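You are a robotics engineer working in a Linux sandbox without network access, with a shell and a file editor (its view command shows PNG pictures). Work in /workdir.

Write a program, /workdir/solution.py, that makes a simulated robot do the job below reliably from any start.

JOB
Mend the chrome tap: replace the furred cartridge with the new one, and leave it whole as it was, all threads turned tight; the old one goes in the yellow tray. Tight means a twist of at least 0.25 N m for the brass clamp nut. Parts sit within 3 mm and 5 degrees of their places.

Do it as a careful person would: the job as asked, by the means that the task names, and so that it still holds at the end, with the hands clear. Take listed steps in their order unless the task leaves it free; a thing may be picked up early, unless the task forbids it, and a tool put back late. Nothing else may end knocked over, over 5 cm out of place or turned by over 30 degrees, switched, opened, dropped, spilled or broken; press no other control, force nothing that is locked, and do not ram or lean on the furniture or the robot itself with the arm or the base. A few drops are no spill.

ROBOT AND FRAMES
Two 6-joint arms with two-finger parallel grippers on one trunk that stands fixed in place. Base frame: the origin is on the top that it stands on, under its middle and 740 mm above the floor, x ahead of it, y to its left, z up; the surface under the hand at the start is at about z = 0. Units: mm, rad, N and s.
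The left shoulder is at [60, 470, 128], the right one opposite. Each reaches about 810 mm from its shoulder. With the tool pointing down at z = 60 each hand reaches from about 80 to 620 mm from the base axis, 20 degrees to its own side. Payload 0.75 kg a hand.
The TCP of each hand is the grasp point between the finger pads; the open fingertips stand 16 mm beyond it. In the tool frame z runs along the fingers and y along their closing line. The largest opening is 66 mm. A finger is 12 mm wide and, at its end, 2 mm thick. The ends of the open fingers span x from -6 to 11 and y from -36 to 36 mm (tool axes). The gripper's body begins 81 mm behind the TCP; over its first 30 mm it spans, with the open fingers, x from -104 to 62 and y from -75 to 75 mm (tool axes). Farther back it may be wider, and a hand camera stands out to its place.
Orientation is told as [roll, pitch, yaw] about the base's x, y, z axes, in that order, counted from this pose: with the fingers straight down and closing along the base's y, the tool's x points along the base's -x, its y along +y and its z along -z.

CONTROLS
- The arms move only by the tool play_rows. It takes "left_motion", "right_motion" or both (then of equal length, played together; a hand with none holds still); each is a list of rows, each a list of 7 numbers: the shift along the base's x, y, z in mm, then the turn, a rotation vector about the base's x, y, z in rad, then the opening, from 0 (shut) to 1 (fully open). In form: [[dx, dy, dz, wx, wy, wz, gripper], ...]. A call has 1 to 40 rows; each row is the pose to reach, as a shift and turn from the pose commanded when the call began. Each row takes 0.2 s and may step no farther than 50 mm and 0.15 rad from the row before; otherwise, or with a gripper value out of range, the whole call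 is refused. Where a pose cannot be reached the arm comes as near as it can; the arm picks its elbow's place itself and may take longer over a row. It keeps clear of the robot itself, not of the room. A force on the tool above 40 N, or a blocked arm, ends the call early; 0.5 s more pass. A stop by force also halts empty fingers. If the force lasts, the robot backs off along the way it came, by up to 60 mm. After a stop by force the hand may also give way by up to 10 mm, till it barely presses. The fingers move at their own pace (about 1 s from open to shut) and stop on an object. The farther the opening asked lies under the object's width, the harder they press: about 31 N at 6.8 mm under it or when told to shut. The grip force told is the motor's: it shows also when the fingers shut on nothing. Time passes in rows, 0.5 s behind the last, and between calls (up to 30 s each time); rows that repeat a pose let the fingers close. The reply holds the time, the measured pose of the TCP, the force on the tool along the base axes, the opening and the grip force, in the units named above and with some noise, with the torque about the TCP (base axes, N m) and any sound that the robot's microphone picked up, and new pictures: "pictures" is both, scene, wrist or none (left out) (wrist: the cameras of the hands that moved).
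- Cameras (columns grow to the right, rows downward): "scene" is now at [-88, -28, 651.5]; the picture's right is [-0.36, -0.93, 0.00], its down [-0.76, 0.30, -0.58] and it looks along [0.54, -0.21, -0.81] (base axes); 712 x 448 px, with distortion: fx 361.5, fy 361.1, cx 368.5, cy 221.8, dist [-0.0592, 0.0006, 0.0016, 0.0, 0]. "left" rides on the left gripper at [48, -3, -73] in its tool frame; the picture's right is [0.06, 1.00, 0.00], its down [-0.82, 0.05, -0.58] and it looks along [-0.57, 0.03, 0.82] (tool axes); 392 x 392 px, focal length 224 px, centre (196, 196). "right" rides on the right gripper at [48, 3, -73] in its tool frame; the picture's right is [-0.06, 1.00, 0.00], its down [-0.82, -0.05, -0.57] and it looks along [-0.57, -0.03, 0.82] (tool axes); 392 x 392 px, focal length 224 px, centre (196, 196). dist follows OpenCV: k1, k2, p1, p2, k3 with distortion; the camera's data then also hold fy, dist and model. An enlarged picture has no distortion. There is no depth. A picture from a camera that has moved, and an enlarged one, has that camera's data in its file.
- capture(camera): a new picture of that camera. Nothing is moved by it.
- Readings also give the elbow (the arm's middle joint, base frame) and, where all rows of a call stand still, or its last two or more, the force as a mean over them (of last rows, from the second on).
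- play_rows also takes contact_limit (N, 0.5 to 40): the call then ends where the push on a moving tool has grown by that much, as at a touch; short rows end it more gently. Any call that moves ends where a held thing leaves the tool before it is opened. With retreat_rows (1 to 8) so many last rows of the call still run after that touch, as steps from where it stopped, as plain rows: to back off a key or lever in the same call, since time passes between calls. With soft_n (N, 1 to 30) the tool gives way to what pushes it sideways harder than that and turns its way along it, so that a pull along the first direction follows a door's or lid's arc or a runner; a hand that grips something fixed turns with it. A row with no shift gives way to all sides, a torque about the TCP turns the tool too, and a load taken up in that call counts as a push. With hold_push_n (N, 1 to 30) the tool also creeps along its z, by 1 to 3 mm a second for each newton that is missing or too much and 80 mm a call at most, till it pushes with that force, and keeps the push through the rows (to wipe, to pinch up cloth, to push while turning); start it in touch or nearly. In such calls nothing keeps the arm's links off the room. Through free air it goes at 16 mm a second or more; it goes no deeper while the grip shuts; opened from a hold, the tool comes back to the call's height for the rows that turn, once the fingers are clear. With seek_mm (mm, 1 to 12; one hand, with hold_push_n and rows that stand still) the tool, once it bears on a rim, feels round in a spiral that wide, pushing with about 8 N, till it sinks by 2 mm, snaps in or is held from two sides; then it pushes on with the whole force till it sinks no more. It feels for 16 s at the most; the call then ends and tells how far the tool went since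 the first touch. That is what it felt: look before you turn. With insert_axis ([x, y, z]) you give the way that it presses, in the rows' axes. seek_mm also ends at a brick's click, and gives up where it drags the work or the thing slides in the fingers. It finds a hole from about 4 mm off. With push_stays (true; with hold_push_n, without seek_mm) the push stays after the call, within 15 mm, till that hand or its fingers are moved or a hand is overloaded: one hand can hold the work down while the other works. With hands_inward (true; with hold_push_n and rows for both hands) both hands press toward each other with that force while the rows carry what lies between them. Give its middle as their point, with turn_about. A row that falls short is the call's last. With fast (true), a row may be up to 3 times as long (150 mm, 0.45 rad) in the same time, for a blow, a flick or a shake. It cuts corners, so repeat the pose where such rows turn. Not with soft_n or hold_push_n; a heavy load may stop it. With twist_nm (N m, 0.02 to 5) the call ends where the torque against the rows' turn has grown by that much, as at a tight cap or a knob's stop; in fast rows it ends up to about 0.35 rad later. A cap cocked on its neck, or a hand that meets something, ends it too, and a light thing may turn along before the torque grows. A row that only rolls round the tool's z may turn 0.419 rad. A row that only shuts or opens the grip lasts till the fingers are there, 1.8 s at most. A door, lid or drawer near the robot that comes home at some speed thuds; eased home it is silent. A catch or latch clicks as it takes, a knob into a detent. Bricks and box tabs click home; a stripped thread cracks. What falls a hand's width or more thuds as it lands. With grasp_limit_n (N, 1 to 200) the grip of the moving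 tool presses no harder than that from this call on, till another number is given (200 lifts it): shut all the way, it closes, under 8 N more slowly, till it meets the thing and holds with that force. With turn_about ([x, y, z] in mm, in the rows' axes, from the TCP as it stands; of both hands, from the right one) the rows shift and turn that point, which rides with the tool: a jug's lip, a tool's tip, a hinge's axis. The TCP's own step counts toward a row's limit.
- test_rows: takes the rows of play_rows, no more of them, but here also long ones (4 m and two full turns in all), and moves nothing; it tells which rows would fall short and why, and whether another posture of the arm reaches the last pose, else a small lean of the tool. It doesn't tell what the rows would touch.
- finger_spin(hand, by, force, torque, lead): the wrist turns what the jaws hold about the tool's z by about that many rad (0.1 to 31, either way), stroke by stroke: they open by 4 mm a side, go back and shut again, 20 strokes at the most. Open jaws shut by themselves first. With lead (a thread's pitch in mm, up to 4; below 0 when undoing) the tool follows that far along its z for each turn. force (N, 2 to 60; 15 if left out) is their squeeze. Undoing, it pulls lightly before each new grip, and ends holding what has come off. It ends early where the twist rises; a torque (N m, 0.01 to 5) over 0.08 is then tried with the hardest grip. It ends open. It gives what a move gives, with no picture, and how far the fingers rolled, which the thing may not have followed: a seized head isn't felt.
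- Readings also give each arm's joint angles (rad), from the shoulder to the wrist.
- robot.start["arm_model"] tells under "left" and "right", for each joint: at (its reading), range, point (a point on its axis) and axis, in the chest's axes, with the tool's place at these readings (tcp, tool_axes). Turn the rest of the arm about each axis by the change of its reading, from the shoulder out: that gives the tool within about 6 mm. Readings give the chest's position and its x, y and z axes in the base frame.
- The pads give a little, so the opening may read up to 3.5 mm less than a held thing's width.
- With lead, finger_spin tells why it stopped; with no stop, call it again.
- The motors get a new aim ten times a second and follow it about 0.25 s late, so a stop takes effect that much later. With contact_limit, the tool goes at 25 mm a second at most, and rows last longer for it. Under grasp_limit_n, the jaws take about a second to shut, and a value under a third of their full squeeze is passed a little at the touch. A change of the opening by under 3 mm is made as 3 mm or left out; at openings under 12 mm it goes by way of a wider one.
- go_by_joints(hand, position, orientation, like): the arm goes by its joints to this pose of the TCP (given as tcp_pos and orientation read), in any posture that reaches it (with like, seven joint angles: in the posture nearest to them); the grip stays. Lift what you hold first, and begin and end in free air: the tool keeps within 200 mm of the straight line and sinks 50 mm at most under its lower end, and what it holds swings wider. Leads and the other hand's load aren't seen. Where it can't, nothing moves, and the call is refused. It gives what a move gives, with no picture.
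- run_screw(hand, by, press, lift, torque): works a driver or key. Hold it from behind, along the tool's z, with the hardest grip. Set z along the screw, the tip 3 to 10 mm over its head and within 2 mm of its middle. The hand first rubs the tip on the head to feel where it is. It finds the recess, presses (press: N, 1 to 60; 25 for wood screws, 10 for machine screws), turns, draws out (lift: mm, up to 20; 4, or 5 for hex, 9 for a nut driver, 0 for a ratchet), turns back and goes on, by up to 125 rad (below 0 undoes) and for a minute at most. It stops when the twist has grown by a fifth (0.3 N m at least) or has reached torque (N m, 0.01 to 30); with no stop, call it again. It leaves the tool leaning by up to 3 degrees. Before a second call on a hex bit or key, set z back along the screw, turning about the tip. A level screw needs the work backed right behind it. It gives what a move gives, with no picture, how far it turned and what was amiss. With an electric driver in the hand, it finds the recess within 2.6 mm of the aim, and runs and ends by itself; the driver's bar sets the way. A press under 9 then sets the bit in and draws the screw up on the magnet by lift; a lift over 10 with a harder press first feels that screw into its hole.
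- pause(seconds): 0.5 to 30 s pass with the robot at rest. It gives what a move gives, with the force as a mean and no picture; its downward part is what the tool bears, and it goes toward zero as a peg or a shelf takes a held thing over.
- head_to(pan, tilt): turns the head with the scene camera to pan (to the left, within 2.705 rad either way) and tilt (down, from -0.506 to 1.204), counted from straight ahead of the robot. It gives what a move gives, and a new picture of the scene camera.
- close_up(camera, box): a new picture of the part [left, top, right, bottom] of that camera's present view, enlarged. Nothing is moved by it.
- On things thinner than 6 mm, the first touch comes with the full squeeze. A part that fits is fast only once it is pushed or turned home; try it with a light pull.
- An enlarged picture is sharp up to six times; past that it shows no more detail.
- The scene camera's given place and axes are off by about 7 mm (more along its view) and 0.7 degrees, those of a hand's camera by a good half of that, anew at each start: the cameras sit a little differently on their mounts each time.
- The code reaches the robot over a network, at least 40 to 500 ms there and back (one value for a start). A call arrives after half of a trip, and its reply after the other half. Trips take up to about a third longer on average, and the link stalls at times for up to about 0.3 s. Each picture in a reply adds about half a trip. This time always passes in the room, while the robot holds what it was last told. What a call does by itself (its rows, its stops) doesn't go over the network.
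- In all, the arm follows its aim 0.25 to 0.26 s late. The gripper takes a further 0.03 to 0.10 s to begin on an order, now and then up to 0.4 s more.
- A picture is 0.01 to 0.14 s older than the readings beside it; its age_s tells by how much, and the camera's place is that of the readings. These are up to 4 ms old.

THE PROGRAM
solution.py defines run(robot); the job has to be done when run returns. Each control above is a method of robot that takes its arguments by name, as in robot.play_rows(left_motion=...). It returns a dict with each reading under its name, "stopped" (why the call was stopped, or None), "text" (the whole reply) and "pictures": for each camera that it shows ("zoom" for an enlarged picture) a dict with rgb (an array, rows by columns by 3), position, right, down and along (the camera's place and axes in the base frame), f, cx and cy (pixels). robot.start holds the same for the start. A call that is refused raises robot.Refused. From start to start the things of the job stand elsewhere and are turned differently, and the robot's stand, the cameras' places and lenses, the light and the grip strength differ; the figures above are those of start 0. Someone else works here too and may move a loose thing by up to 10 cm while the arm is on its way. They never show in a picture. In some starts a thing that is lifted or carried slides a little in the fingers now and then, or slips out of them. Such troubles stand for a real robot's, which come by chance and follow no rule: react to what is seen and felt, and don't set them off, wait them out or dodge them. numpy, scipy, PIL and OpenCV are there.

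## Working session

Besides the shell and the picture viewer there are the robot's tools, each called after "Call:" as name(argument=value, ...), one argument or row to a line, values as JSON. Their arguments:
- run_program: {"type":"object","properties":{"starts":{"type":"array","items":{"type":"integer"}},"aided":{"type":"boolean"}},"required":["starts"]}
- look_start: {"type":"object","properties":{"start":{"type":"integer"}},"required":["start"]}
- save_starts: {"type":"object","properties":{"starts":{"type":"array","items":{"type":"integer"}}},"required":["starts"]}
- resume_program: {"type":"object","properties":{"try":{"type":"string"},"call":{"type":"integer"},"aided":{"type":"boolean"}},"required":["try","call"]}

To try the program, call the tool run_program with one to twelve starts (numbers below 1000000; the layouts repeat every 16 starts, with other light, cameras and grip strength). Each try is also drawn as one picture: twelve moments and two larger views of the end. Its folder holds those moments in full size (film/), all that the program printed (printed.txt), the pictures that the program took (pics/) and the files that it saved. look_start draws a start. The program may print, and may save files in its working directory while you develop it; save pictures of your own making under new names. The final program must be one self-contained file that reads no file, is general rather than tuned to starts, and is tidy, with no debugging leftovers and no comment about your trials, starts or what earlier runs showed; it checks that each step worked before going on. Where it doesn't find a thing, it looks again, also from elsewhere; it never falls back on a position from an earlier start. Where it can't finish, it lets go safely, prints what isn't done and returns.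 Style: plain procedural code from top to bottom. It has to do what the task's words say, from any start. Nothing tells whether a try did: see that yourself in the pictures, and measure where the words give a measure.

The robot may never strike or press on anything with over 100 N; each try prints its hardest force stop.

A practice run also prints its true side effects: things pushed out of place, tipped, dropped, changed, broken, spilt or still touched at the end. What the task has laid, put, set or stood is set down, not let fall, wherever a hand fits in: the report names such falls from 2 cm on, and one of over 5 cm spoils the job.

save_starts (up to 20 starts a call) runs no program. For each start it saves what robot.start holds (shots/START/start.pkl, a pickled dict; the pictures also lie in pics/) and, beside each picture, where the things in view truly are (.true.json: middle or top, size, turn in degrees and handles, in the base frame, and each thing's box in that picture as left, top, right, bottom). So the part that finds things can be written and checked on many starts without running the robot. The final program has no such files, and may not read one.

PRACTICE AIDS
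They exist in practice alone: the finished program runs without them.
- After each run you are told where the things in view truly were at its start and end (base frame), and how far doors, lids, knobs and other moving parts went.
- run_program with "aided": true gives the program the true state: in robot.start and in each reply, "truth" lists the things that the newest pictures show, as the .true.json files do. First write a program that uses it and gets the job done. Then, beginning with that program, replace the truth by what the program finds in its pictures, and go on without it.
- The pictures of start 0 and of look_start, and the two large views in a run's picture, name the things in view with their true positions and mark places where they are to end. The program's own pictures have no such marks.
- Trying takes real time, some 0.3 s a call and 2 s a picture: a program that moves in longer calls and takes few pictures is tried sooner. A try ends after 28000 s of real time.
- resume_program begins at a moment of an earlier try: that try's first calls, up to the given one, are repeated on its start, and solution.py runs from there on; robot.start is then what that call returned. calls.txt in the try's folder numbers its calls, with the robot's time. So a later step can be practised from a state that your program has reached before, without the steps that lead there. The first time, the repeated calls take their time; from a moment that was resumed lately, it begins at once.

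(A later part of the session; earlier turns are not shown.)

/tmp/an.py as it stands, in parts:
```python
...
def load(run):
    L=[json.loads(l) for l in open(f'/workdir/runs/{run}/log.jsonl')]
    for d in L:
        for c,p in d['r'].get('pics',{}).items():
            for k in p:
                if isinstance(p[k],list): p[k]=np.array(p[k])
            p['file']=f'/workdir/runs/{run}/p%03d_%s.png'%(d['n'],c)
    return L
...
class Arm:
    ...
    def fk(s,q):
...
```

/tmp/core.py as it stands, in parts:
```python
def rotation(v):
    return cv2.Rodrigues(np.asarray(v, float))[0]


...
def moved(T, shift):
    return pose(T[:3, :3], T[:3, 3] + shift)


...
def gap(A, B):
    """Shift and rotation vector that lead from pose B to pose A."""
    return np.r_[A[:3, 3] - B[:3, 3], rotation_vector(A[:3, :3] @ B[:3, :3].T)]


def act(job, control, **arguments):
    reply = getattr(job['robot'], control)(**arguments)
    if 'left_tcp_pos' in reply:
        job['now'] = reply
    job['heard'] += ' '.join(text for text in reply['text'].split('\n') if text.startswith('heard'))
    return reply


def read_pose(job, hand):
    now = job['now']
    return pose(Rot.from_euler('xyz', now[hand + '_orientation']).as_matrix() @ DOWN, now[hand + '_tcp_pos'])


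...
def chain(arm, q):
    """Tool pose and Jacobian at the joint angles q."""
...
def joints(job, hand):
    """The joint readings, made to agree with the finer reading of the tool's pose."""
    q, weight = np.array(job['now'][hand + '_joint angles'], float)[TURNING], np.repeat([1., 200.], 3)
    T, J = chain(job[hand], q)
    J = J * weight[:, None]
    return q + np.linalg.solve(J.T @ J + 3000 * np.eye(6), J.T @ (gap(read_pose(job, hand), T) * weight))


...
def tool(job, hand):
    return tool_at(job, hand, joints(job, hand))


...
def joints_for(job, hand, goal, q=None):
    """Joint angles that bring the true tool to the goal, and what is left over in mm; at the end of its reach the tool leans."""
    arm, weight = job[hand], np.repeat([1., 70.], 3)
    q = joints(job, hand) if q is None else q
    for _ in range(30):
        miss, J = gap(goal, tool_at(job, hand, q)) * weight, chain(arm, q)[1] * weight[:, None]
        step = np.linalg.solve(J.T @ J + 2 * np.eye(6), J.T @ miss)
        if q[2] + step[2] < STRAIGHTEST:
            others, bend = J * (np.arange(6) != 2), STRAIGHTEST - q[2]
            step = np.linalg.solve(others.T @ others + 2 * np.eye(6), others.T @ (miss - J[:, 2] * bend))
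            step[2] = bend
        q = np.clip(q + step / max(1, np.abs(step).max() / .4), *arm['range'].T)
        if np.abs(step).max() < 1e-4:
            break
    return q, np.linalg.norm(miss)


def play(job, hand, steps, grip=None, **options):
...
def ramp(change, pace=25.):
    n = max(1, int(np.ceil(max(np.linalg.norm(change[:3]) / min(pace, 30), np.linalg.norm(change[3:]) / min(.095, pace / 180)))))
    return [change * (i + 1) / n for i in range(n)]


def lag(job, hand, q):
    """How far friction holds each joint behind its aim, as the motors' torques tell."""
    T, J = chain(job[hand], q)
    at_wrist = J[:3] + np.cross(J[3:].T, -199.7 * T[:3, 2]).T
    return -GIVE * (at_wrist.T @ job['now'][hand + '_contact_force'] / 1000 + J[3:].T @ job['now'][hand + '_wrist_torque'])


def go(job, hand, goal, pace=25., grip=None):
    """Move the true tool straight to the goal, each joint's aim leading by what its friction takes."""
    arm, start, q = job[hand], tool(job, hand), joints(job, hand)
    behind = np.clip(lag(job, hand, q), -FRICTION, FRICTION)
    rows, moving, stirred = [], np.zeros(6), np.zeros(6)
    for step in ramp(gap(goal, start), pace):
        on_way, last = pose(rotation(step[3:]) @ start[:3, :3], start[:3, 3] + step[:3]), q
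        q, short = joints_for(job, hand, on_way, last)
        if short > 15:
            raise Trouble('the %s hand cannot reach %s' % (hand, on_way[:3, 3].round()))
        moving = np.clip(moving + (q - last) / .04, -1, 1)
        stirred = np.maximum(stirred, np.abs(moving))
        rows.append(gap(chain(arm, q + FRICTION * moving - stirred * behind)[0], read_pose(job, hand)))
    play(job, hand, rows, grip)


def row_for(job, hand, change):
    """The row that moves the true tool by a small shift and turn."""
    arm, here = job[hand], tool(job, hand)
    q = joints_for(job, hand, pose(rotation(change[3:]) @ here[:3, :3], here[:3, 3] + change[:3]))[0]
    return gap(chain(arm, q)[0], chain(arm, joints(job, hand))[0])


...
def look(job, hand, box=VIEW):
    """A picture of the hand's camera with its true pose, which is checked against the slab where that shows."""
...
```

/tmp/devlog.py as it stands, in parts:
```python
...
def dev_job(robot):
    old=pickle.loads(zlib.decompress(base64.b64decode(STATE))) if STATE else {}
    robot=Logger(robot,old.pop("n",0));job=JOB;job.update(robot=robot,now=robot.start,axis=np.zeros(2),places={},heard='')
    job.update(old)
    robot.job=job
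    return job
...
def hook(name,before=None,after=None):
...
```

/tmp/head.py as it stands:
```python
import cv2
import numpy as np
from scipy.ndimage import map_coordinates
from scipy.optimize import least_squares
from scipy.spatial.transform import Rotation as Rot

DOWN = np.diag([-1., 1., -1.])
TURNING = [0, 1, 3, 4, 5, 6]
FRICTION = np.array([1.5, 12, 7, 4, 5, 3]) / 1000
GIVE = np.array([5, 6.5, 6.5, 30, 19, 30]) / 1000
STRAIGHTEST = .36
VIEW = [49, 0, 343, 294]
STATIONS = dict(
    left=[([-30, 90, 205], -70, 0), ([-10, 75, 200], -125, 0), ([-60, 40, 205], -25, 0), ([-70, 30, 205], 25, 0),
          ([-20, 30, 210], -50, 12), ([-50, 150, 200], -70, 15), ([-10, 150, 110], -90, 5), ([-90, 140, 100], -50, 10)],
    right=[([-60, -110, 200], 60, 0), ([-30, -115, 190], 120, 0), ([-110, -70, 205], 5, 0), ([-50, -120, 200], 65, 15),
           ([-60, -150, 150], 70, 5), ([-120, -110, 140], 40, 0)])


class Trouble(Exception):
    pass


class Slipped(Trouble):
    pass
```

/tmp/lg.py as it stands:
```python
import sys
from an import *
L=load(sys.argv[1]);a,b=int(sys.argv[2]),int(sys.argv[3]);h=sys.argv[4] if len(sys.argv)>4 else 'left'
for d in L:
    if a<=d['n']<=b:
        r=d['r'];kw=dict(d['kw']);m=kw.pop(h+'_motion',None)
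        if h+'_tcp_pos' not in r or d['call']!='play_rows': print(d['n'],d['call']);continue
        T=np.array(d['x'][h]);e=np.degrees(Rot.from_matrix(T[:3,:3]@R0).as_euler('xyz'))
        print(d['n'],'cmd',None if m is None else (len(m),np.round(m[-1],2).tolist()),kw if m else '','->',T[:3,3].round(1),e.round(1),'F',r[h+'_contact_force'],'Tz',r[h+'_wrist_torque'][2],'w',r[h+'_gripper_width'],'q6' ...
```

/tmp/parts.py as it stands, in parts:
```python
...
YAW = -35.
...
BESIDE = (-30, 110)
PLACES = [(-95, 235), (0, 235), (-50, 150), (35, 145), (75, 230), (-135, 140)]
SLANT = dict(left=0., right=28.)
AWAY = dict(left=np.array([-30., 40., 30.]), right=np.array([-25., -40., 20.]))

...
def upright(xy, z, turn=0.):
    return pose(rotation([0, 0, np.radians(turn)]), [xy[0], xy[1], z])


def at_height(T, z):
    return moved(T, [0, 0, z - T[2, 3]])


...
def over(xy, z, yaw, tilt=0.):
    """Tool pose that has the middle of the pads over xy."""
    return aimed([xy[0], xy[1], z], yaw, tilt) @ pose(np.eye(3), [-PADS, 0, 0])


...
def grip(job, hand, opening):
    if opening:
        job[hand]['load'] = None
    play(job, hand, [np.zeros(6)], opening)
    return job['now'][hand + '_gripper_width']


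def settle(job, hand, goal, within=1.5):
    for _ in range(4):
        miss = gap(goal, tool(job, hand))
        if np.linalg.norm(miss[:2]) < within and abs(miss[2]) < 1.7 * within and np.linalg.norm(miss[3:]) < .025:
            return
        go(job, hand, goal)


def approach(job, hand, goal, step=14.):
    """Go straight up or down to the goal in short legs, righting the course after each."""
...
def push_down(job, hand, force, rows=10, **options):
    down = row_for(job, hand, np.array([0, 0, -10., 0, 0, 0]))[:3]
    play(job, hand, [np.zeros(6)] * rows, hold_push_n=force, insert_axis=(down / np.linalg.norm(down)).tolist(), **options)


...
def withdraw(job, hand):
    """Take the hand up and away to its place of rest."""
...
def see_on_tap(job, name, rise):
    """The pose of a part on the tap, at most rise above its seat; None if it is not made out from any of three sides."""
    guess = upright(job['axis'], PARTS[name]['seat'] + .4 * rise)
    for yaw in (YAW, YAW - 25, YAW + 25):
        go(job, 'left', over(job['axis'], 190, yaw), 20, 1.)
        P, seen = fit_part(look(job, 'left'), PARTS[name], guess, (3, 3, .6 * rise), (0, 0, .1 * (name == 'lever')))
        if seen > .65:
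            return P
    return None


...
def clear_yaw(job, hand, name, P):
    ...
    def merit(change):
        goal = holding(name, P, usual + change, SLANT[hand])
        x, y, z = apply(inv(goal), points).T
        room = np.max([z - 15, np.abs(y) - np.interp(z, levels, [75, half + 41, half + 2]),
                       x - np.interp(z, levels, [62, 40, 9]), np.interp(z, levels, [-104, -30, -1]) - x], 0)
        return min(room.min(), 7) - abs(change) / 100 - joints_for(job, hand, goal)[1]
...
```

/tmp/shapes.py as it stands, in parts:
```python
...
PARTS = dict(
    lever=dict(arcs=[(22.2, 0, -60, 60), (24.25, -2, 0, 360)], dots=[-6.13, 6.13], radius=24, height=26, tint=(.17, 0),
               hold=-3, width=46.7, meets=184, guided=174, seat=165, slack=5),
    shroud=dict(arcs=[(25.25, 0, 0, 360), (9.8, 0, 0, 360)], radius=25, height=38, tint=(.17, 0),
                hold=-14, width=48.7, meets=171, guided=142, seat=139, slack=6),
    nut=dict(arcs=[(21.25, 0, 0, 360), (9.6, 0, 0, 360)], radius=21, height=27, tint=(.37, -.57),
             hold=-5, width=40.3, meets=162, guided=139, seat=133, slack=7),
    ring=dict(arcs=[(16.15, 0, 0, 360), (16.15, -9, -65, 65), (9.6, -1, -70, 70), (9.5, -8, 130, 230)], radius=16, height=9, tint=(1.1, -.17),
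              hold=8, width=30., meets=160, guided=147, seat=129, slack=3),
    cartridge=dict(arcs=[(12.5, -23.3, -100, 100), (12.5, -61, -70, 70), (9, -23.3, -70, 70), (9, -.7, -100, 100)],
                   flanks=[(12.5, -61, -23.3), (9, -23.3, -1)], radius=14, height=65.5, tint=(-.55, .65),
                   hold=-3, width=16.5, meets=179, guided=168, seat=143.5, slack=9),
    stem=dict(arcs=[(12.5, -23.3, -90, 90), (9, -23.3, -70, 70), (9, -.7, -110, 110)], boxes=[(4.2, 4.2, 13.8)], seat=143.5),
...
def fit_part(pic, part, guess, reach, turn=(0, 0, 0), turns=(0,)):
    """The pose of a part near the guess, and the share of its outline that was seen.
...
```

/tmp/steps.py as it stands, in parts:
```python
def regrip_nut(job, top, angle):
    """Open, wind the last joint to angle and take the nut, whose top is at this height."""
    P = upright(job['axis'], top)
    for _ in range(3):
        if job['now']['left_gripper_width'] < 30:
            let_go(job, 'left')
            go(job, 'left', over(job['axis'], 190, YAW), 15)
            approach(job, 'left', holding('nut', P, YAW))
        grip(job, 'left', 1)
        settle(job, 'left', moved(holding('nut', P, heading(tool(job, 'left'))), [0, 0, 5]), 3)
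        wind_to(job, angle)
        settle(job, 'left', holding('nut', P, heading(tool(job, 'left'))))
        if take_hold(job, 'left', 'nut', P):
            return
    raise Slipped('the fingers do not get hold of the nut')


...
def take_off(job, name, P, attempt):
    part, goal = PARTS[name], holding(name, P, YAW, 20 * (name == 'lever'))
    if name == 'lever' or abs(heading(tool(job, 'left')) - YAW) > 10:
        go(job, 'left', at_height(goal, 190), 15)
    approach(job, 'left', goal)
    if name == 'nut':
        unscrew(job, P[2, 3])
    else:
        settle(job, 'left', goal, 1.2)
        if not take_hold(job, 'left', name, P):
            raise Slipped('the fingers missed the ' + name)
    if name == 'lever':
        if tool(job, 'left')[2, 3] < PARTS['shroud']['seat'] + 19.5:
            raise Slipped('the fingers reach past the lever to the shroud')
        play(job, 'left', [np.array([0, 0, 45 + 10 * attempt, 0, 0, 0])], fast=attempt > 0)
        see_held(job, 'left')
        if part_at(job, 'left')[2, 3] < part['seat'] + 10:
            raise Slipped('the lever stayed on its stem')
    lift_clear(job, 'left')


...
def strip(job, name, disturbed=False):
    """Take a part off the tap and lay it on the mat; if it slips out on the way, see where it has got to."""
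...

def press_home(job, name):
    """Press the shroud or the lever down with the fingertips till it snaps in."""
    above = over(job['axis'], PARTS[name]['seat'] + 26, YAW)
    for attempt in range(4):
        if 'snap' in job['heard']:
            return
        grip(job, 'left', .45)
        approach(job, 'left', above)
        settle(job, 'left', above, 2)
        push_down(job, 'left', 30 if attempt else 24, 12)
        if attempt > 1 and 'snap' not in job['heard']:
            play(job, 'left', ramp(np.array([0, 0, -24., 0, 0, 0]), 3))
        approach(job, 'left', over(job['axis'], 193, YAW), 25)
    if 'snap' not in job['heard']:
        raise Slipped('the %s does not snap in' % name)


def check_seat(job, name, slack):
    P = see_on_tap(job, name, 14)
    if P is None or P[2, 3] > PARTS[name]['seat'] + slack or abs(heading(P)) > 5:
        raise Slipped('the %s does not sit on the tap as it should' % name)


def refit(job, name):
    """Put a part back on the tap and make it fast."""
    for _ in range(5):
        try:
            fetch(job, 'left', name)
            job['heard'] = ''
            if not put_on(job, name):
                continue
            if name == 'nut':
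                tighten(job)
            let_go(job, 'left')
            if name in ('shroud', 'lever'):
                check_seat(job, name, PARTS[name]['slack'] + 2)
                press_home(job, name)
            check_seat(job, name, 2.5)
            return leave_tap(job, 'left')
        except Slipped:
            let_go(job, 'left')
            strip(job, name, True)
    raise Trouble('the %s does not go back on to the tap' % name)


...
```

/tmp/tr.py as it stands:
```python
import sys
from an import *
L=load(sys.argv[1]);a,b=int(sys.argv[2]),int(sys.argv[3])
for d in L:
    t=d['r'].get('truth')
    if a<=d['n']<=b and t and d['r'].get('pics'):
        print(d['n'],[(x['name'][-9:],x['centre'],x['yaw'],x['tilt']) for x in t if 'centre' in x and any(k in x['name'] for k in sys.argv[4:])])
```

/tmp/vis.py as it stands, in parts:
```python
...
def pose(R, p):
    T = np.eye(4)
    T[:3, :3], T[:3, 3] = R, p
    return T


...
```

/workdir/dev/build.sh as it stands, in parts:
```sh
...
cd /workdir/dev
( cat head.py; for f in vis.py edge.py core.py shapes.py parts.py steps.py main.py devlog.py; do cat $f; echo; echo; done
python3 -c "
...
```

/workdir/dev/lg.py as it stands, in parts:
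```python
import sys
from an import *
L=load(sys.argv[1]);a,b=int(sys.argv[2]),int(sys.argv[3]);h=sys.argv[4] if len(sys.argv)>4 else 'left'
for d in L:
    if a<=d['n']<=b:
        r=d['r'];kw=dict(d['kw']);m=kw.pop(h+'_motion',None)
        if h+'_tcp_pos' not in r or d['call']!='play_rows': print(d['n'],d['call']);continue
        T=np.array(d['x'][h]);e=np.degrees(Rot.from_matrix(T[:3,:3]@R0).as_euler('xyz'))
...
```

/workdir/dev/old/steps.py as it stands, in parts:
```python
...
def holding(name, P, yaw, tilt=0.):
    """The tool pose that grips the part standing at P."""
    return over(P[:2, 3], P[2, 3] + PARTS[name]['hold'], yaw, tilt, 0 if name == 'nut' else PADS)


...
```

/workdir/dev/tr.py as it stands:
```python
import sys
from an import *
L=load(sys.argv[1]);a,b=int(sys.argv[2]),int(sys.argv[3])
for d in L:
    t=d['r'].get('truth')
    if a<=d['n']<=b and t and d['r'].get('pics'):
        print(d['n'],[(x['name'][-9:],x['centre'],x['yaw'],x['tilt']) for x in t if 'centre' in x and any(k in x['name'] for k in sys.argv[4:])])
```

```bash
cd /workdir/dev; python3 - <<'E'
import glob,numpy as np
for f in sorted(glob.glob('../runs/0[34][059]_start1*/go.txt')):
    for l in open(f):
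        w=l.split();m=np.array(w[6:9],float)
        if np.linalg.norm(m)>14 and '040_start134' not in f: print(f[8:20],l.strip())
E
python3 - <<'E'
import sys; sys.path.insert(0,'/workdir/dev')
from an import *
L=load('040_start134')
print(L[0]['r']['arm_model']['left']['range'])
import collections
z=collections.defaultdict(list)
for run in ('040_start134','040_start133','040_start131','040_start130'):
  L=load(run)
  for d in L:
    if d['call']=='play_rows' and 'left' in d['x'] and d['n']<495:
        T=np.array(d['x']['left'])
        if np.hypot(*T[:2,3])<12 and T[2,2]<-.997: z[int(T[2,3]//10*10)].append(d['r']['left_joint angles'][3])
for k in sorted(z): print(k,len(z[k]),np.percentile(z[k],[0,50,100]))
E
```

```text
035_start100 227 left 20 47.5 157.9 106.1 -11.177 -15.579 -3.73 -0.004 0.01 -0.011
035_start100 308 right 30 -130.0 -330.0 230.0 -1.192 -0.498 14.813 0.002 -0.025 -0.001
035_start100 525 left 7 4.2 -2.4 174.7 0.197 -0.88 -18.641 0.017 0.013 0.004
035_start101 638 left 7 4.2 -2.6 173.8 -0.973 0.8 -19.305 0.028 0.016 -0.005
035_start101 660 left 30 -26.9 107.5 184.9 -18.449 34.322 -38.025 0.004 0.006 0.007
035_start102 305 right 30 -130.0 -330.0 230.0 -0.119 1.442 16.824 0.007 -0.02 -0.0
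035_start102 521 left 7 4.1 -2.3 174.7 -0.764 0.704 -18.781 0.023 0.018 -0.003
035_start103 229 left 20 29.5 129.5 105.7 9.307 14.187 -8.849 0.016 0.015 0.013
035_start103 320 right 30 -130.0 -330.0 230.0 -1.383 -0.067 16.934 0.006 -0.026 -0.001
035_start103 557 left 7 3.7 -3.0 174.7 0.099 -0.076 -18.679 0.017 0.019 -0.002
035_start104 331 right 30 -130.0 -330.0 230.0 -1.733 -0.365 16.778 0.006 -0.018 0.001
035_start104 349 left 15 4.0 -2.2 188.0 0.697 -2.576 -14.985 0.02 0.014 -0.006
035_start104 556 left 7 4.0 -2.2 174.0 -1.394 0.778 -18.991 0.024 0.018 -0.004
035_start105 215 left 20 40.9 146.8 106.3 -6.052 -4.44 -19.742 0.004 0.024 -0.001
035_start105 234 right 30 -130.0 -330.0 230.0 0.817 -3.24 14.044 0.008 -0.018 -0.001
035_start105 364 right 30 -130.0 -330.0 230.0 -1.98 -1.357 16.563 0.011 -0.024 -0.009
035_start105 579 left 7 3.8 -2.6 175.1 0.472 1.322 -18.195 0.025 0.02 -0.004
035_start106 226 left 20 47.6 157.8 106.5 -12.252 -16.329 -9.485 -0.006 0.014 0.004
035_start106 333 left 12 -25.5 36.1 210.8 27.086 -36.065 -27.575 0.01 0.007 -0.006
035_start106 537 left 7 4.1 -2.7 174.7 0.736 1.333 -18.368 0.022 0.018 0.001
035_start106 558 left 30 -27.0 107.7 184.1 -21.49 43.081 -41.279 0.01 0.005 0.018
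035_start107 316 right 30 -130.0 -330.0 230.0 0.553 -0.426 14.726 0.009 -0.019 -0.003
035_start108 545 left 7 4.2 -2.2 174.1 -0.859 0.867 -18.749 0.027 0.015 -0.0
035_start109 274 right 30 76.6 -133.6 170.0 -1.188 -1.223 -14.447 -0.003 0.022 -0.004
035_start109 312 right 30 -130.0 -330.0 230.0 -1.688 -0.543 18.433 0.007 -0.018 -0.007
035_start109 527 left 7 3.9 -2.4 174.3 0.82 -0.314 -19.557 0.022 0.018 0.002
035_start110 376 right 30 -130.0 -330.0 230.0 -0.323 0.152 15.069 0.006 -0.017 -0.002
035_start110 611 left 7 4.1 -2.6 174.1 0.128 0.147 -19.05 0.019 0.011 -0.003
035_start111 318 right 30 -130.0 -330.0 230.0 -1.755 0.508 17.024 0.01 -0.017 -0.01
035_start111 552 left 7 4.1 -2.2 174.2 -0.268 0.148 -19.407 0.02 0.017 -0.001
039_start112 317 right 30 -130.0 -330.0 230.0 -3.921 -0.006 15.691 0.012 -0.023 -0.0
039_start112 525 left 7 3.9 -2.3 174.1 -0.34 0.872 -19.097 0.026 0.015 -0.0
039_start113 227 left 20 47.2 155.1 106.0 -10.649 -13.1 -2.056 -0.007 0.006 -0.02
039_start113 308 right 30 -130.0 -330.0 230.0 -0.276 -0.778 15.804 0.004 -0.025 -0.003
039_start113 535 left 7 3.8 -2.7 174.7 1.031 -0.884 -18.91 0.016 0.018 0.007
039_start114 223 left 20 27.1 129.2 106.2 11.15 15.99 -5.218 0.014 0.001 0.019
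039_start114 306 right 30 -130.0 -330.0 230.0 -0.641 -1.818 15.737 0.003 -0.018 0.004
039_start114 526 left 7 3.9 -2.7 174.8 -1.359 -0.668 -18.668 0.022 0.015 -0.008
039_start115 83 left 20 -90.7 232.7 133.5 -10.68 8.07 -17.567 -0.003 0.001 -0.002
039_start115 195 left 7 7.1 -5.2 190.0 -1.259 0.92 14.98 -0.041 -0.028 0.002
039_start116 223 left 20 48.4 156.7 106.2 -9.117 -12.842 -7.123 -0.002 0.013 -0.003
039_start116 300 right 7 -17.4 11.1 165.0 13.11 -12.177 -11.746 -0.026 0.021 -0.04
039_start116 305 right 30 -130.0 -330.0 230.0 -0.589 -1.503 14.668 0.003 -0.027 -0.001
039_start116 515 left 7 3.8 -2.5 174.6 0.422 -0.37 -18.766 0.02 0.015 0.003
039_start117 219 left 20 48.3 154.9 105.6 -9.319 -10.847 -3.54 -0.009 -0.001 0.007
039_start117 523 left 7 3.8 -2.4 173.9 0.186 0.934 -19.477 0.022 0.011 -0.003
039_start118 314 right 30 -130.0 -330.0 230.0 1.938 -0.574 14.414 0.008 -0.023 0.003
039_start118 498 left 12 3.5 -2.0 192.5 0.489 -3.461 -14.83 0.022 0.015 0.003
039_start118 537 left 7 4.3 -2.4 174.0 0.173 -0.926 -19.377 0.022 0.018 -0.002
039_start119 224 left 20 48.2 156.1 105.9 -6.826 -14.486 -2.482 -0.011 -0.001 -0.007
039_start119 305 right 30 -130.0 -330.0 230.0 1.696 0.467 17.434 0.001 -0.021 -0.01
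039_start119 544 left 7 3.8 -2.5 174.2 1.112 -0.681 -18.608 0.019 0.013 -0.002
039_start119 600 left 30 -130.0 230.0 220.0 1.84 0.471 15.712 -0.018 -0.005 0.001
039_start120 308 right 30 -130.0 -330.0 230.0 -1.57 -2.499 15.237 0.001 -0.016 -0.004
039_start120 541 left 7 4.2 -2.1 173.3 -0.716 1.367 -19.453 0.024 0.019 -0.0
039_start121 311 right 30 -130.0 -330.0 230.0 -0.586 -3.782 15.887 0.001 -0.019 -0.005
039_start121 524 left 7 4.2 -2.3 174.1 0.371 0.493 -19.547 0.023 0.018 0.001
039_start122 304 right 30 -130.0 -330.0 230.0 -0.739 -2.113 16.04 0.006 -0.026 -0.005
039_start122 525 left 7 3.9 -2.8 175.1 1.729 0.256 -18.784 0.018 0.012 0.002
039_start123 225 left 20 48.7 156.1 104.6 -8.71 -11.846 -5.481 -0.001 -0.001 0.012
039_start123 271 right 30 82.7 -163.8 170.0 -1.891 -0.916 -14.41 -0.004 0.02 -0.004
039_start123 305 right 30 -130.0 -330.0 230.0 0.53 -0.442 16.013 0.008 -0.022 -0.005
039_start123 558 left 7 3.9 -2.6 174.4 1.205 0.359 -18.452 0.021 0.014 0.001
040_start115 226 left 20 48.0 155.7 106.0 -11.683 -14.023 -6.407 -0.004 0.015 -0.008
040_start115 319 right 30 -130.0 -330.0 230.0 -0.21 -1.533 15.827 0.006 -0.022 -0.006
040_start115 581 left 7 4.0 -2.9 174.6 -0.391 0.35 -18.553 0.02 0.015 0.005
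040_start124 310 right 30 -130.0 -330.0 230.0 -2.877 -0.213 13.789 0.004 -0.014 0.004
040_start124 578 left 7 3.9 -2.4 174.8 -0.43 0.602 -17.838 0.021 0.012 0.007
040_start124 585 left 7 3.9 -2.4 174.5 1.06 0.901 -18.566 0.032 0.017 0.004
040_start125 311 right 30 -130.0 -330.0 230.0 -0.969 -1.646 15.437 0.006 -0.016 0.0
040_start125 522 left 7 3.8 -3.2 175.1 0.982 0.183 -18.503 0.015 0.014 0.001
040_start126 302 right 30 -130.0 -330.0 230.0 0.467 -2.368 16.42 0.011 -0.02 -0.005
040_start126 518 left 7 4.0 -2.5 174.5 0.887 -0.144 -18.841 0.022 0.017 -0.001
040_start126 575 left 7 4.0 -2.5 193.0 1.234 -1.421 -18.023 0.01 0.011 -0.011
040_start126 576 left 7 4.0 -2.5 193.0 1.299 -1.405 -17.852 0.02 0.019 -0.008
040_start127 520 left 7 4.2 -2.3 174.4 0.424 0.84 -19.032 0.023 0.016 0.004
040_start128 529 left 7 3.9 -2.4 174.4 -0.491 0.577 -18.872 0.028 0.016 0.003
040_start129 306 right 30 -130.0 -330.0 230.0 -0.532 0.053 15.904 0.002 -0.023 0.003
040_start129 542 left 7 3.9 -2.6 174.6 0.256 0.188 -19.033 0.018 0.012 0.007
040_start129 640 left 7 3.9 -2.6 174.4 0.16 -0.165 -19.141 0.019 0.015 0.005
040_start130 226 left 20 30.0 129.4 107.2 5.815 14.664 -6.028 0.014 0.005 0.015
040_start130 311 right 30 -130.0 -330.0 230.0 -2.579 0.687 15.324 0.01 -0.023 0.001
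040_start130 526 left 7 3.8 -3.0 175.3 -0.768 0.974 -18.069 0.025 0.017 -0.004
040_start131 319 right 30 -130.0 -330.0 230.0 -0.122 -0.767 17.914 0.004 -0.026 -0.001
040_start131 527 left 7 4.4 -2.4 174.2 1.013 1.594 -19.34 0.018 0.015 0.005
040_start132 306 right 30 -130.0 -330.0 230.0 -1.261 -1.286 14.97 0.008 -0.022 0.0
040_start132 530 left 7 4.1 -2.1 174.2 -1.025 0.977 -19.037 0.02 0.024 0.003
040_start133 223 left 20 47.1 156.5 105.6 -10.3 -13.531 -2.158 -0.016 0.001 -0.002
040_start133 303 right 7 -16.3 8.8 165.6 12.404 -11.492 -16.347 -0.044 0.018 -0.016
040_start133 554 left 7 3.7 -2.5 174.0 0.556 0.524 -19.606 0.028 0.016 -0.002
[[-3.05433, 3.05433], [-1.81514, 1.22173], [0.0, 0.0], [0.03491, 3.10669], [-3.05433, 3.05433], [-1.8326, 2.19911], [-3.05433, 3.05433]]
120 163 [0.75  0.853 1.014]
130 239 [0.717 0.838 1.007]
140 84 [0.677 0.781 0.946]
150 70 [0.576 0.698 0.899]
160 70 [0.431 0.627 0.831]
170 44 [0.353 0.554 0.803]
180 56 [0.25  0.431 0.813]
190 22 [0.258 0.396 0.702]
```

```bash
cd /workdir/dev; python3 lg.py 040_start133 214 226 | cut -c1-220; echo; python3 lg.py 040_start133 548 560| cut -c1-220; echo;  python3 lg.py 040_start133 299 306 right| cut -c1-220; python3 tr.py 040_start133 214 240 ring
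```

```text
214 cmd (4, [69.29, 34.39, -100.11, 0.02, 0.0, 0.01, 0.0]) {} -> [ 37.7 145.2  95.3] [  0.4   0.6 -35.3] F [1.2, -0.9, 4.0] Tz -0.02 w 30.4 q6 0.276 
215 cmd (4, [0.72, -1.78, -50.6, 0.01, -0.0, 0.01, 0.0]) {} -> [ 38.8 143.9  44.5] [  0.5   0.9 -34.7] F [1.1, -0.7, 3.4] Tz 0.02 w 30.4 q6 0.288 
216 pause
217 close_up
218 cmd (1, [-0.61, -0.68, -5.03, 0.0, -0.0, -0.0, 0.0]) {} -> [ 37.7 143.4  40.1] [  0.5   0.9 -34.8] F [1.2, -0.6, 4.8] Tz -0.01 w 30.4 q6 0.29 
219 cmd (1, [0.08, -0.37, -5.04, 0.0, -0.0, -0.0, 0.0]) {} -> [ 37.3 142.8  34.2] [  0.9   0.4 -34.8] F [1.3, -1.7, 4.2] Tz 0.0 w 30.4 q6 0.302 
220 cmd (1, [0.39, 0.03, -5.0, -0.0, -0.0, -0.0, 0.0]) {} -> [ 37.6 142.7  29.8] [  0.9   0.3 -35. ] F [0.8, -2.4, 3.1] Tz 0.0 w 30.4 q6 0.298 
221 cmd (1, [0.23, 0.13, -5.01, 0.0, 0.0, 0.0, 0.0]) {} -> [ 37.2 142.9  24.5] [  0.9   0.3 -35.1] F [1.9, -1.1, 5.0] Tz -0.04 w 30.4 q6 0.297 
222 cmd (1, [0.0, 0.0, 0.0, 0.0, 0.0, 0.0, 1.0]) {} -> [ 47.1 156.5  25.6] [  1.8   1.3 -35.1] F [1.9, 7.0, 15.5] Tz -0.32 w 64.4 q6 0.271 
223 cmd (4, [0.29, -2.3, 94.3, -0.03, -0.01, -0.01, 1.0]) {} -> [ 36.8 143.  103.4] [  1.    0.8 -35.2] F [0.1, -0.8, -6.1] Tz 0.0 w 65.9 q6 0.291 
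224 cmd (5, [-66.68, -35.84, 96.88, -0.02, 0.01, -0.01, 1.0]) {} -> [-24.2 105.6 199.6] [  0.3  -0.1 -35. ] F [-0.1, 0.1, -5.0] Tz -0.01 w 65.9 q6 0.459 
225 cmd (6, [-110.82, 124.85, 16.18, 0.0, 0.01, -0.18, 1.0]) {} -> [-130.   227.7  229. ] [ -0.4  -0.9 -44.7] F [2.9, -6.7, 2.7] Tz 0.02 w 65.9 q6 0.422 
226 close_up

548 pause
549 close_up
550 cmd (1, [0.0, 0.0, 0.0, 0.0, 0.0, 0.0, 0.45]) {} -> [  3.7  -3.6 191.4] [  0.   -0.5 -35.1] F [-8.7, 16.0, -6.3] Tz 0.02 w 29.6 q6 0.504 
551 cmd (2, [-0.2, 1.03, -10.73, -0.0, 0.0, 0.01, 0.45]) {} -> [  4.5  -4.4 167.8] [  0.2   0.8 -35.2] F [12.4, -22.4, 6.4] Tz 0.02 w 29.6 q6 0.499 
552 cmd (1, [-1.02, 2.35, -4.05, -0.01, -0.01, 0.01, 0.45]) {} -> [  4.   -2.  163.6] [  0.    0.3 -35.1] F [10.7, -21.3, 5.5] Tz -0.02 w 29.6 q6 0.503 
553 cmd (12, [0.0, 0.0, 0.0, 0.0, 0.0, 0.0, 0.45]) {'hold_push_n': 24, 'insert_axis': [-0.001419971306336869, -0.006674848349615588, -0.9999767147693984]} -> [  3.4  -0.7 155. ] [ -1.9  -3.6 -35.4] F [0.9, -1.3, 29.1] Tz
554 cmd (3, [0.38, -1.7, 22.81, 0.06, 0.03, -0.01, 0.45]) {} -> [  4.2  -1.9 154.4] [  0.8   1.7 -35.1] F [-8.1, 13.6, -1.8] Tz 0.01 w 29.6 q6 0.501 
555 cmd (3, [-0.55, -0.52, 28.22, -0.04, -0.03, 0.0, 0.45]) {} -> [  4.7  -2.6 161.8] [  0.7   1.3 -34.9] F [0.4, -0.8, -4.9] Tz 0.0 w 29.6 q6 0.504 
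556 cmd (3, [-0.99, 0.1, 15.76, -0.02, -0.01, -0.0, 0.45]) {} -> [  4.9  -3.2 176.5] [  0.1   0.2 -34.7] F [0.9, -2.2, -4.7] Tz 0.02 w 29.6 q6 0.51 
557 cmd (3, [-0.98, 0.43, 12.8, 0.0, -0.0, -0.01, 0.45]) {} -> [  2.9  -2.2 204.2] [ -0.7  -1.2 -34.8] F [-7.6, 15.1, -6.7] Tz 0.02 w 29.6 q6 0.508 
558 cmd (1, [0.84, -0.4, -16.37, 0.02, 0.01, -0.0, 1.0]) {} -> [  3.1  -2.8 194.1] [ -0.3  -0.6 -35.1] F [2.4, -3.3, 5.1] Tz 0.04 w 65.5 q6 0.503 
559 pause
560 close_up

299 cmd (3, [0.0, 0.0, 0.0, 0.0, 0.0, 0.0, 0.0]) {'hold_push_n': 8, 'insert_axis': [0.02576550988259291, -0.01016126909896352, -0.9996163699693941], 'seek_mm': 3} -> [  1.2   2.5 143.6] [  0.7 -30.3  61.2] F [4.6, 7.0, 1
300 pause
301 close_up
302 cmd (1, [0.0, 0.0, 0.0, 0.0, 0.0, 0.0, 1.0]) {} -> [-16.3   8.8 141.3] [  0.8 -30.1  63. ] F [-1.9, 4.8, 10.3] Tz 0.01 w 65.1 q6 0.129 
303 cmd (4, [0.18, 2.24, 36.18, 0.02, -0.01, 0.0, 1.0]) {} -> [ -3.9  -2.7 149.3] [  0.6 -27.4  62.3] F [0.0, 1.0, -7.6] Tz 0.0 w 65.5 q6 0.105 
304 cmd (4, [-13.18, 11.88, 20.11, 0.04, -0.02, 0.02, 1.0]) {} -> [-17.6   9.4 169.4] [  0.9 -30.   62.9] F [0.5, 1.5, -5.7] Tz -0.05 w 65.5 q6 0.134 
305 cmd (3, [0.04, -1.67, 19.84, -0.0, 0.0, 0.01, 1.0]) {} -> [-17.5  10.3 189.4] [  0.9 -30.2  63.3] F [-0.6, 1.4, -6.5] Tz 0.0 w 65.5 q6 0.122 
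306 cmd (5, [-27.41, -42.36, 14.73, -0.01, 0.01, 0.0, 1.0]) {} -> [-40.7 -29.2 213.8] [  0.7 -30.5  63.3] F [5.2, 11.3, 1.4] Tz 0.02 w 65.5 q6 0.145 
217 [('rust ring', [325.0, 138.0, 34.0], -54.0, 1)]
226 [('rust ring', [324.0, 138.0, 14.0], -54.0, 0)]
230 [('rust ring', [324.0, 138.0, 14.0], -54.0, 0)]
```

```bash
cd /workdir/dev; python3 - <<'E'
import re
def sub(f,a,b,n=1):
    s=open(f).read(); assert s.count(a)>=1,(f,a); 
    if n==1: assert s.count(a)==1,(f,a,s.count(a))
    open(f,'w').write(s.replace(a,b))
sub('core.py','STRAIGHTEST = .36','STRAIGHTEST = .55') if 'STRAIGHTEST = .36' in open('core.py').read() else sub('head.py','STRAIGHTEST = .36','STRAIGHTEST = .55')
sub('core.py','np.repeat([1., 70.], 3)','np.repeat([1., 45.], 3)')
s=open('core.py').read()
a=s.index('def go(job');b=s.index('def row_for(')
s=s[:a]+'''def rows_to(job, hand, goal, pace):
    """Rows that take the true tool straight to the goal, each joint's aim leading by what its friction takes."""
    arm, start, q = job[hand], tool(job, hand), joints(job, hand)
    behind = np.clip(lag(job, hand, q), -FRICTION, FRICTION)
    rows, moving, stirred = [np.zeros(6)], np.zeros(6), np.zeros(6)
    for step in ramp(gap(goal, start), pace):
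        on_way, last = pose(rotation(step[3:]) @ start[:3, :3], start[:3, 3] + step[:3]), q
        q, short = joints_for(job, hand, on_way, last)
        if short > 15:
            raise Trouble('the %s hand cannot reach %s' % (hand, on_way[:3, 3].round()))
        moving = np.clip(moving + (q - last) / .04, -1, 1)
        stirred = np.maximum(stirred, np.abs(moving))
        row, excess = gap(chain(arm, q + FRICTION * moving - stirred * behind)[0], read_pose(job, hand)), np.inf
        while excess > 1:
            stride = row - rows[-1]
            excess = max(np.linalg.norm(stride[:3]) / 48, np.linalg.norm(stride[3:]) / .135, 1)
            rows.append(rows[-1] + stride / excess)
    return rows[1:]


def go(job, hand, goal, pace=25., grip=None):
    """Move the true tool to the goal; a move that a lost load cuts short is left at that."""
    for _ in range(3):
        reply = play(job, hand, rows_to(job, hand, goal, pace), grip)
        if np.linalg.norm(gap(goal, tool(job, hand))[:3]) < 30 or 'left the tool' in reply['text']:
            return
        if 'force' in (reply['stopped'] or ''):
            break
    raise Trouble('the %s hand does not get to %s' % (hand, goal[:3, 3].round()))


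'''+s[b:]
open('core.py','w').write(s)
sub('parts.py',"SLANT = dict(left=0., right=28.)\n","")
sub('parts.py','SLANT[hand]',"PARTS[name]['slant']",n=0)
sub('shapes.py',"hold=-3, width=46.7,","hold=-3, slant=10, width=46.7,")
sub('shapes.py',"hold=-14, width=48.7,","hold=-14, slant=8, width=48.7,")
sub('shapes.py',"hold=-5, width=40.3,","hold=-5, slant=8, width=40.3,")
sub('shapes.py',"hold=8, width=30.,","hold=8, slant=0, width=30.,")
sub('shapes.py',"hold=-3, width=16.5,","hold=-3, slant=28, width=16.5,")
sub('parts.py','''    guess = upright(job['axis'], PARTS[name]['seat'] + .4 * rise)
    for yaw in (YAW, YAW - 25, YAW + 25):
        go(job, 'left', over(job['axis'], 190, yaw), 20, 1.)
        P, seen = fit_part(look(job, 'left'), PARTS[name], guess, (3, 3, .6 * rise), (0, 0, .1 * (name == 'lever')))
        if seen > .65:''','''    guess, reach = upright(job['axis'], PARTS[name]['seat'] + .4 * rise), (.7, .7, .6 * rise) if rise else (3, 3, 0)
    for yaw in (YAW, YAW - 25, YAW + 25):
        go(job, 'left', over(job['axis'], 190, yaw), 20, 1.)
        P, seen = fit_part(look(job, 'left'), PARTS[name], guess, reach, (0, 0, .1 * (name == 'lever')))
        if seen > .6:''')
sub('steps.py',"check_seat(job, name, 2.5)","check_seat(job, name, 3)")
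s=open('steps.py').read()
a=s.index('def press_home');b=s.index('def check_seat(')
s=s[:a]+'''def press_home(job, name):
    """Press the shroud or the lever down with the fingertips till it snaps in."""
    above = over(job['axis'], PARTS[name]['seat'] + 28, YAW, PARTS[name]['slant'])
    for attempt in range(4):
        if 'snap' in job['heard']:
            return
        approach(job, 'left', above)
        settle(job, 'left', above, 2)
        if grip(job, 'left', .45) > 36:
            grip(job, 'left', 1)
        else:
            push_down(job, 'left', 30 if attempt else 24, 12)
            if attempt > 1 and 'snap' not in job['heard']:
                play(job, 'left', ramp(np.array([0, 0, -24., 0, 0, 0]), 3))
        approach(job, 'left', at_height(above, 195), 25)
    if 'snap' not in job['heard']:
        raise Slipped('the %s does not snap in' % name)


'''+s[b:]
open('steps.py','w').write(s)
sub('steps.py','''            grip(job, 'left', 1)
            go(job, 'left', moved(tool(job, 'left'), [0, 0, 80]), 20)
            return go(job, 'left', over(BESIDE, 200, YAW), 30)''','''            grip(job, 'left', min(1, (part['width'] + 16) / 66))
            go(job, 'left', moved(tool(job, 'left'), [0, 0, 80]), 20)
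            return go(job, 'left', over(BESIDE, 200, YAW), 30, 1.)''')
E
grep -n "slant" parts.py steps.py | cut -c1-170; cat > e19.py <<'E'
def run(robot):
    job=dev_job(robot)
    def q(t): print(t,job['robot'].n,job['now']['left_joint angles'],tool(job,'left')[:3,3].round(1),job['now']['stopped'],[l[:80] for l in job['now']['text'].split('\n') if l.startswith('left hand')])
    hook('play',after=lambda r,*a,**k:q('play'))
    q('start')
    withdraw(job,'left')
    q('end')
E
./build.sh e19.py runs/040_start134/state_502.pkl; sed -n 1,3p ../runs/040_start134/calls.txt; grep -nE "^ *(50[0-9])" ../runs/040_start134/calls.txt | cut -c1-120
```

```text
parts.py:293:        goal = holding(name, P, usual + change, PARTS[name]['slant'])
parts.py:303:    above = holding(name, upright(xy, MAT_Z + PARTS[name]['height']), YAW if hand == 'left' else bearing(job, hand, xy), PARTS[name]['slant'])
parts.py:344:            go(job, hand, at_height(holding(name, P, yaw, PARTS[name]['slant']), tool(job, hand)[2, 3]))
parts.py:345:        go(job, hand, moved(holding(name, P, yaw, PARTS[name]['slant']), [0, 0, 40]), 15, 1.)
parts.py:351:        approach(job, hand, holding(name, P, yaw, PARTS[name]['slant']))
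parts.py:352:        settle(job, hand, holding(name, P, yaw, PARTS[name]['slant']), 1.3)
steps.py:137:    above = over(job['axis'], PARTS[name]['seat'] + 28, YAW, PARTS[name]['slant'])
1 2.5 s play_rows
2 5.2 s play_rows
3 6.5 s head_to
500:500 728.4 s pause
501:501 728.7 s close_up
502:502 730.2 s play_rows
503:503 731.5 s play_rows
504:504 732.5 s play_rows
505:505 733.9 s pause
506:506 734.2 s close_up
507:507 735.8 s play_rows
508:508 736.8 s play_rows
509:509 737.2 s close_up
```

Call:
resume_program(
  try="040_start134",
  call=504,
  aided=true,
)

```text
start 134: the program crashed; ended at 736 s after 3 calls; force stops 0; side effects: none; picture: runs/041_start134/film.png
truly, at the start (base frame, mm): new cartridge middle [453.0, -109.0, 49.0], turned -140.0 degrees; chrome shroud middle [390.0, 40.0, 120.0], turned -90.0 degrees; chrome tap lever middle [357.0, 40.0, 152.0], turned -90.0 degrees; yellow tray top [250.0, -175.0, 13.0], turned -90.0 degrees; yellow tray middle [250.0, -175.0, 24.0], turned -90.0 degrees; mixer tap body middle [344.0, 40.0, 62.0], turned -90.0 degrees; plumbing job board middle [350.0, 40.0, 14.0], turned -90.0 degrees; tap leaflet middle [620.0, 40.0, 133.0], turned -90.0 degrees
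truly, at the end (base frame, mm): new cartridge middle [390.0, 40.0, 118.0], turned -90.0 degrees; brass clamp nut middle [390.0, 41.0, 119.0], turned -102.0 degrees; chrome shroud middle [390.0, 274.0, 28.0], turned -89.0 degrees; chrome tap lever middle [258.0, 275.0, 22.0], turned -89.0 degrees; furred cartridge middle [255.0, -181.0, 26.0], turned 19.0 degrees; yellow tray top [250.0, -175.0, 13.0], turned -90.0 degrees; mixer tap body middle [344.0, 40.0, 62.0], turned -90.0 degrees; plumbing job board middle [350.0, 40.0, 14.0], turned -90.0 degrees; tap leaflet middle [620.0, 40.0, 133.0], turned -90.0 degrees; yellow tray middle [250.0, -175.0, 24.0], turned -90.0 degrees
start 502 [0.895, 0.96, 0.0, 0.035, 0.038, 2.1, 0.307] [  4.5   2.2 213.7] None ['left hand out of reach, approached as far as the arm can: row 1 (row 1: joint 3 ']
play 503 [0.894, 0.956, 0.0, 0.051, 0.038, 2.098, 0.312] [  4.3   2.7 211.6] None ['left hand out of reach, approached as far as the arm can: row 1 (row 1: joint 3 ']
play 504 [0.894, 0.955, 0.0, 0.045, 0.038, 2.103, 0.312] [  3.6   3.6 214.2] None ['left hand out of reach, approached as far as the arm can: row 1 (row 1: joint 3 ']
play 505 [0.894, 0.953, 0.0, 0.035, 0.038, 2.112, 0.314] [  2.6   4.8 217.5] None ['left hand out of reach, approached as far as the arm can: row 1 (row 1: joint 3 ']
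Traceback (most recent call last):
  File "solution.py", line 1469, in run
    withdraw(job,'left')
    ~~~~~~~~^^^^^^^^^^^^
  File "solution.py", line 884, in withdraw
    leave_tap(job, hand)
    ~~~~~~~~~^^^^^^^^^^^
  File "solution.py", line 873, in leave_tap
    go(job, hand, moved(tool(job, hand), AWAY[hand]), 12)
    ~~^^^^^^^^^^^^^^^^^^^^^^^^^^^^^^^^^^^^^^^^^^^^^^^^^^^
  File "solution.py", line 1424, in g
    r=f(*a,**k)
  File "solution.py", line 418, in go
    raise Trouble('the %s hand does not get to %s' % (hand, goal[:3, 3].round()))
<run_path>.Trouble: the left hand does not get to [-26.  42. 244.]
```

```bash
cd /workdir/dev; python3 - <<'E'
from an import *
L=load('041_start134')
for d in L:
    r=d['r']
    print(d['n'],np.round(d['kw'].get('left_motion',[[0]])[:3],3),r['left_tcp_pos'],r['left_orientation'])
    print([l for l in r['text'].split('\n') if l.startswith(('left hand','stopped'))])
L=load('040_start134')
for d in L:
  if 497<=d['n']<=504 and d['call']=='play_rows':
    r=d['r']
    print(d['n'],np.round(d['kw'].get('left_motion',[[0]])[-1],3),r['left_tcp_pos'],r['left_orientation'],r['left_joint angles'][3])
    print([l for l in r['text'].split('\n') if l.startswith(('left hand','stopped'))])
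E
```

```text
502 [[0]] [393.4, 43.9, 215.0] [-0.045, -0.036, -0.605]
['left hand out of reach, approached as far as the arm can: row 1 (row 1: joint 3 at its end (1 is at the shoulder); short by 21.0 mm and 0.017 rad)']
503 [[ -7.16    8.298  16.758  -0.029  -0.019   0.007   1.   ]
 [-13.379  16.281  22.564  -0.024  -0.015   0.007   1.   ]
 [-19.651  24.313  28.336  -0.024  -0.015   0.008   1.   ]] [393.2, 44.4, 212.9] [-0.042, -0.026, -0.601]
['left hand out of reach, approached as far as the arm can: row 1 (row 1: joint 3 at its end (1 is at the shoulder); short by 11.0 mm and 0.017 rad)']
504 [[ -7.45    8.645   2.333  -0.001   0.003   0.006   1.   ]
 [-13.572  16.461   8.795   0.004   0.007   0.005   1.   ]
 [-19.769  24.342  15.185   0.003   0.006   0.005   1.   ]] [392.5, 45.3, 215.5] [-0.043, -0.028, -0.6]
['left hand out of reach, approached as far as the arm can: row 1 (row 1: joint 3 at its end (1 is at the shoulder); short by 12.0 mm and 0.0 rad)']
505 [[ -6.277   7.145   2.498  -0.007  -0.002   0.006   1.   ]
 [-12.264  14.79    8.421  -0.002   0.002   0.005   1.   ]
 [-18.319  22.496  14.291  -0.004   0.001   0.004   1.   ]] [391.5, 46.5, 218.8] [-0.044, -0.03, -0.599]
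['left hand out of reach, approached as far as the arm can: row 1 (row 1: joint 3 at its end (1 is at the shoulder); short by 8.0 mm and 0.017 rad)']
497 [ 0.008  0.189 19.161  0.003  0.003 -0.008  1.   ] [391.9, 40.1, 170.5] [-0.033, 0.017, -0.468] 0.571
[]
498 [ 0.546  0.185 22.234 -0.001 -0.004  0.001  1.   ] [392.7, 39.7, 192.8] [-0.03, 0.021, -0.471] 0.22
[]
499 [ 0.445 -0.514 10.989 -0.03  -0.038 -0.136  1.   ] [394.5, 38.7, 205.4] [-0.042, -0.028, -0.605] 0.117
[]
502 [-31.788  40.154  39.458  -0.023  -0.015   0.007   1.   ] [392.5, 41.2, 214.3] [-0.045, -0.038, -0.607] 0.063
['left hand out of reach, approached as far as the arm can: row 1 (row 1: joint 3 at its end (1 is at the shoulder); short by 10.0 mm and 0.017 rad)']
503 [ -1.538 231.362 -36.424   0.017  -0.002   0.022   1.   ] [393.0, 43.4, 215.1] [-0.045, -0.038, -0.605] 0.033
['left hand out of reach, approached as far as the arm can: row 1 (row 1: joint 3 at its end (1 is at the shoulder); short by 28.0 mm and 0.017 rad)']
504 [ -2.598 228.649 -83.289   0.022   0.003   0.021   1.   ] [393.4, 44.0, 215.3] [-0.045, -0.037, -0.606] 0.035
['left hand out of reach, approached as far as the arm can: row 1 (row 1: joint 3 at its end (1 is at the shoulder); short by 21.0 mm and 0.017 rad)']
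```

```bash
cd /workdir/dev; python3 - <<'E'
def sub(f,a,b,n=1):
    s=open(f).read(); assert s.count(a)>=1,(f,a); 
    if n==1: assert s.count(a)==1,(f,a,s.count(a))
    open(f,'w').write(s.replace(a,b))
sub('head.py','STRAIGHTEST = .55','STRAIGHTEST = .6')
sub('core.py','''def go(job, hand, goal, pace=25., grip=None):
    """Move the true tool to the goal; a move that a lost load cuts short is left at that."""
    for _ in range(3):
''','''def bend_elbow(job, hand):
    """Bring an elbow that has swung through straight back to its proper side."""
    q = joints_for(job, hand, moved(tool(job, hand), [0, 0, 12]))[0]
    T = chain(job[hand], q)[0]
    act(job, 'go_by_joints', hand=hand, position=T[:3, 3].tolist(), like=np.insert(q, 2, 0).tolist(),
        orientation=Rot.from_matrix(T[:3, :3] @ DOWN).as_euler('xyz').tolist())
    job[hand]['axis'] = T[:3, 2]


def go(job, hand, goal, pace=25., grip=None):
    """Move the true tool to the goal; a move that a lost load cuts short is left at that."""
    for _ in range(3):
        if joints(job, hand)[2] < .2:
            bend_elbow(job, hand)
''')
sub('shapes.py',"hold=8, slant=0,","hold=8, slant=5,")
sub('steps.py',"holding(name, P, YAW, 20 * (name == 'lever'))","holding(name, P, YAW, dict(lever=20, nut=0).get(name, PARTS[name]['slant']))")
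E
python3 - <<'E'
import sys; sys.path.insert(0,'/workdir/dev')
from an import *
L=load('040_start134');A=Arm(L[0]['r'])
for j in (.035,.1,.2,.25,.36,.43,.5,.55,.6,.7):
    p,R,J=A.fk(np.array([.9,.9,j,0,2,0]));w=p-199.7*R[:,2];print(j,np.linalg.norm(w-A.pt[1]).round(1))
E
cat > e19.py <<'E'
def run(robot):
    job=dev_job(robot)
    def q(t): print(t,job['robot'].n,job['now']['left_joint angles'],tool(job,'left')[:3,3].round(1),job['now']['stopped'],[l[:80] for l in job['now']['text'].split('\n') if l.startswith('left hand')])
    hook('act',after=lambda r,j,c,**k:q(c))
    q('start')
    withdraw(job,'left')
    q('end')
E
./build.sh e19.py runs/040_start134/state_502.pkl
```

```text
0.035 603.8
0.1 605.1
0.2 605.8
0.25 605.6
0.36 603.8
0.43 601.6
0.5 598.8
0.55 596.3
0.6 593.5
0.7 586.7
```

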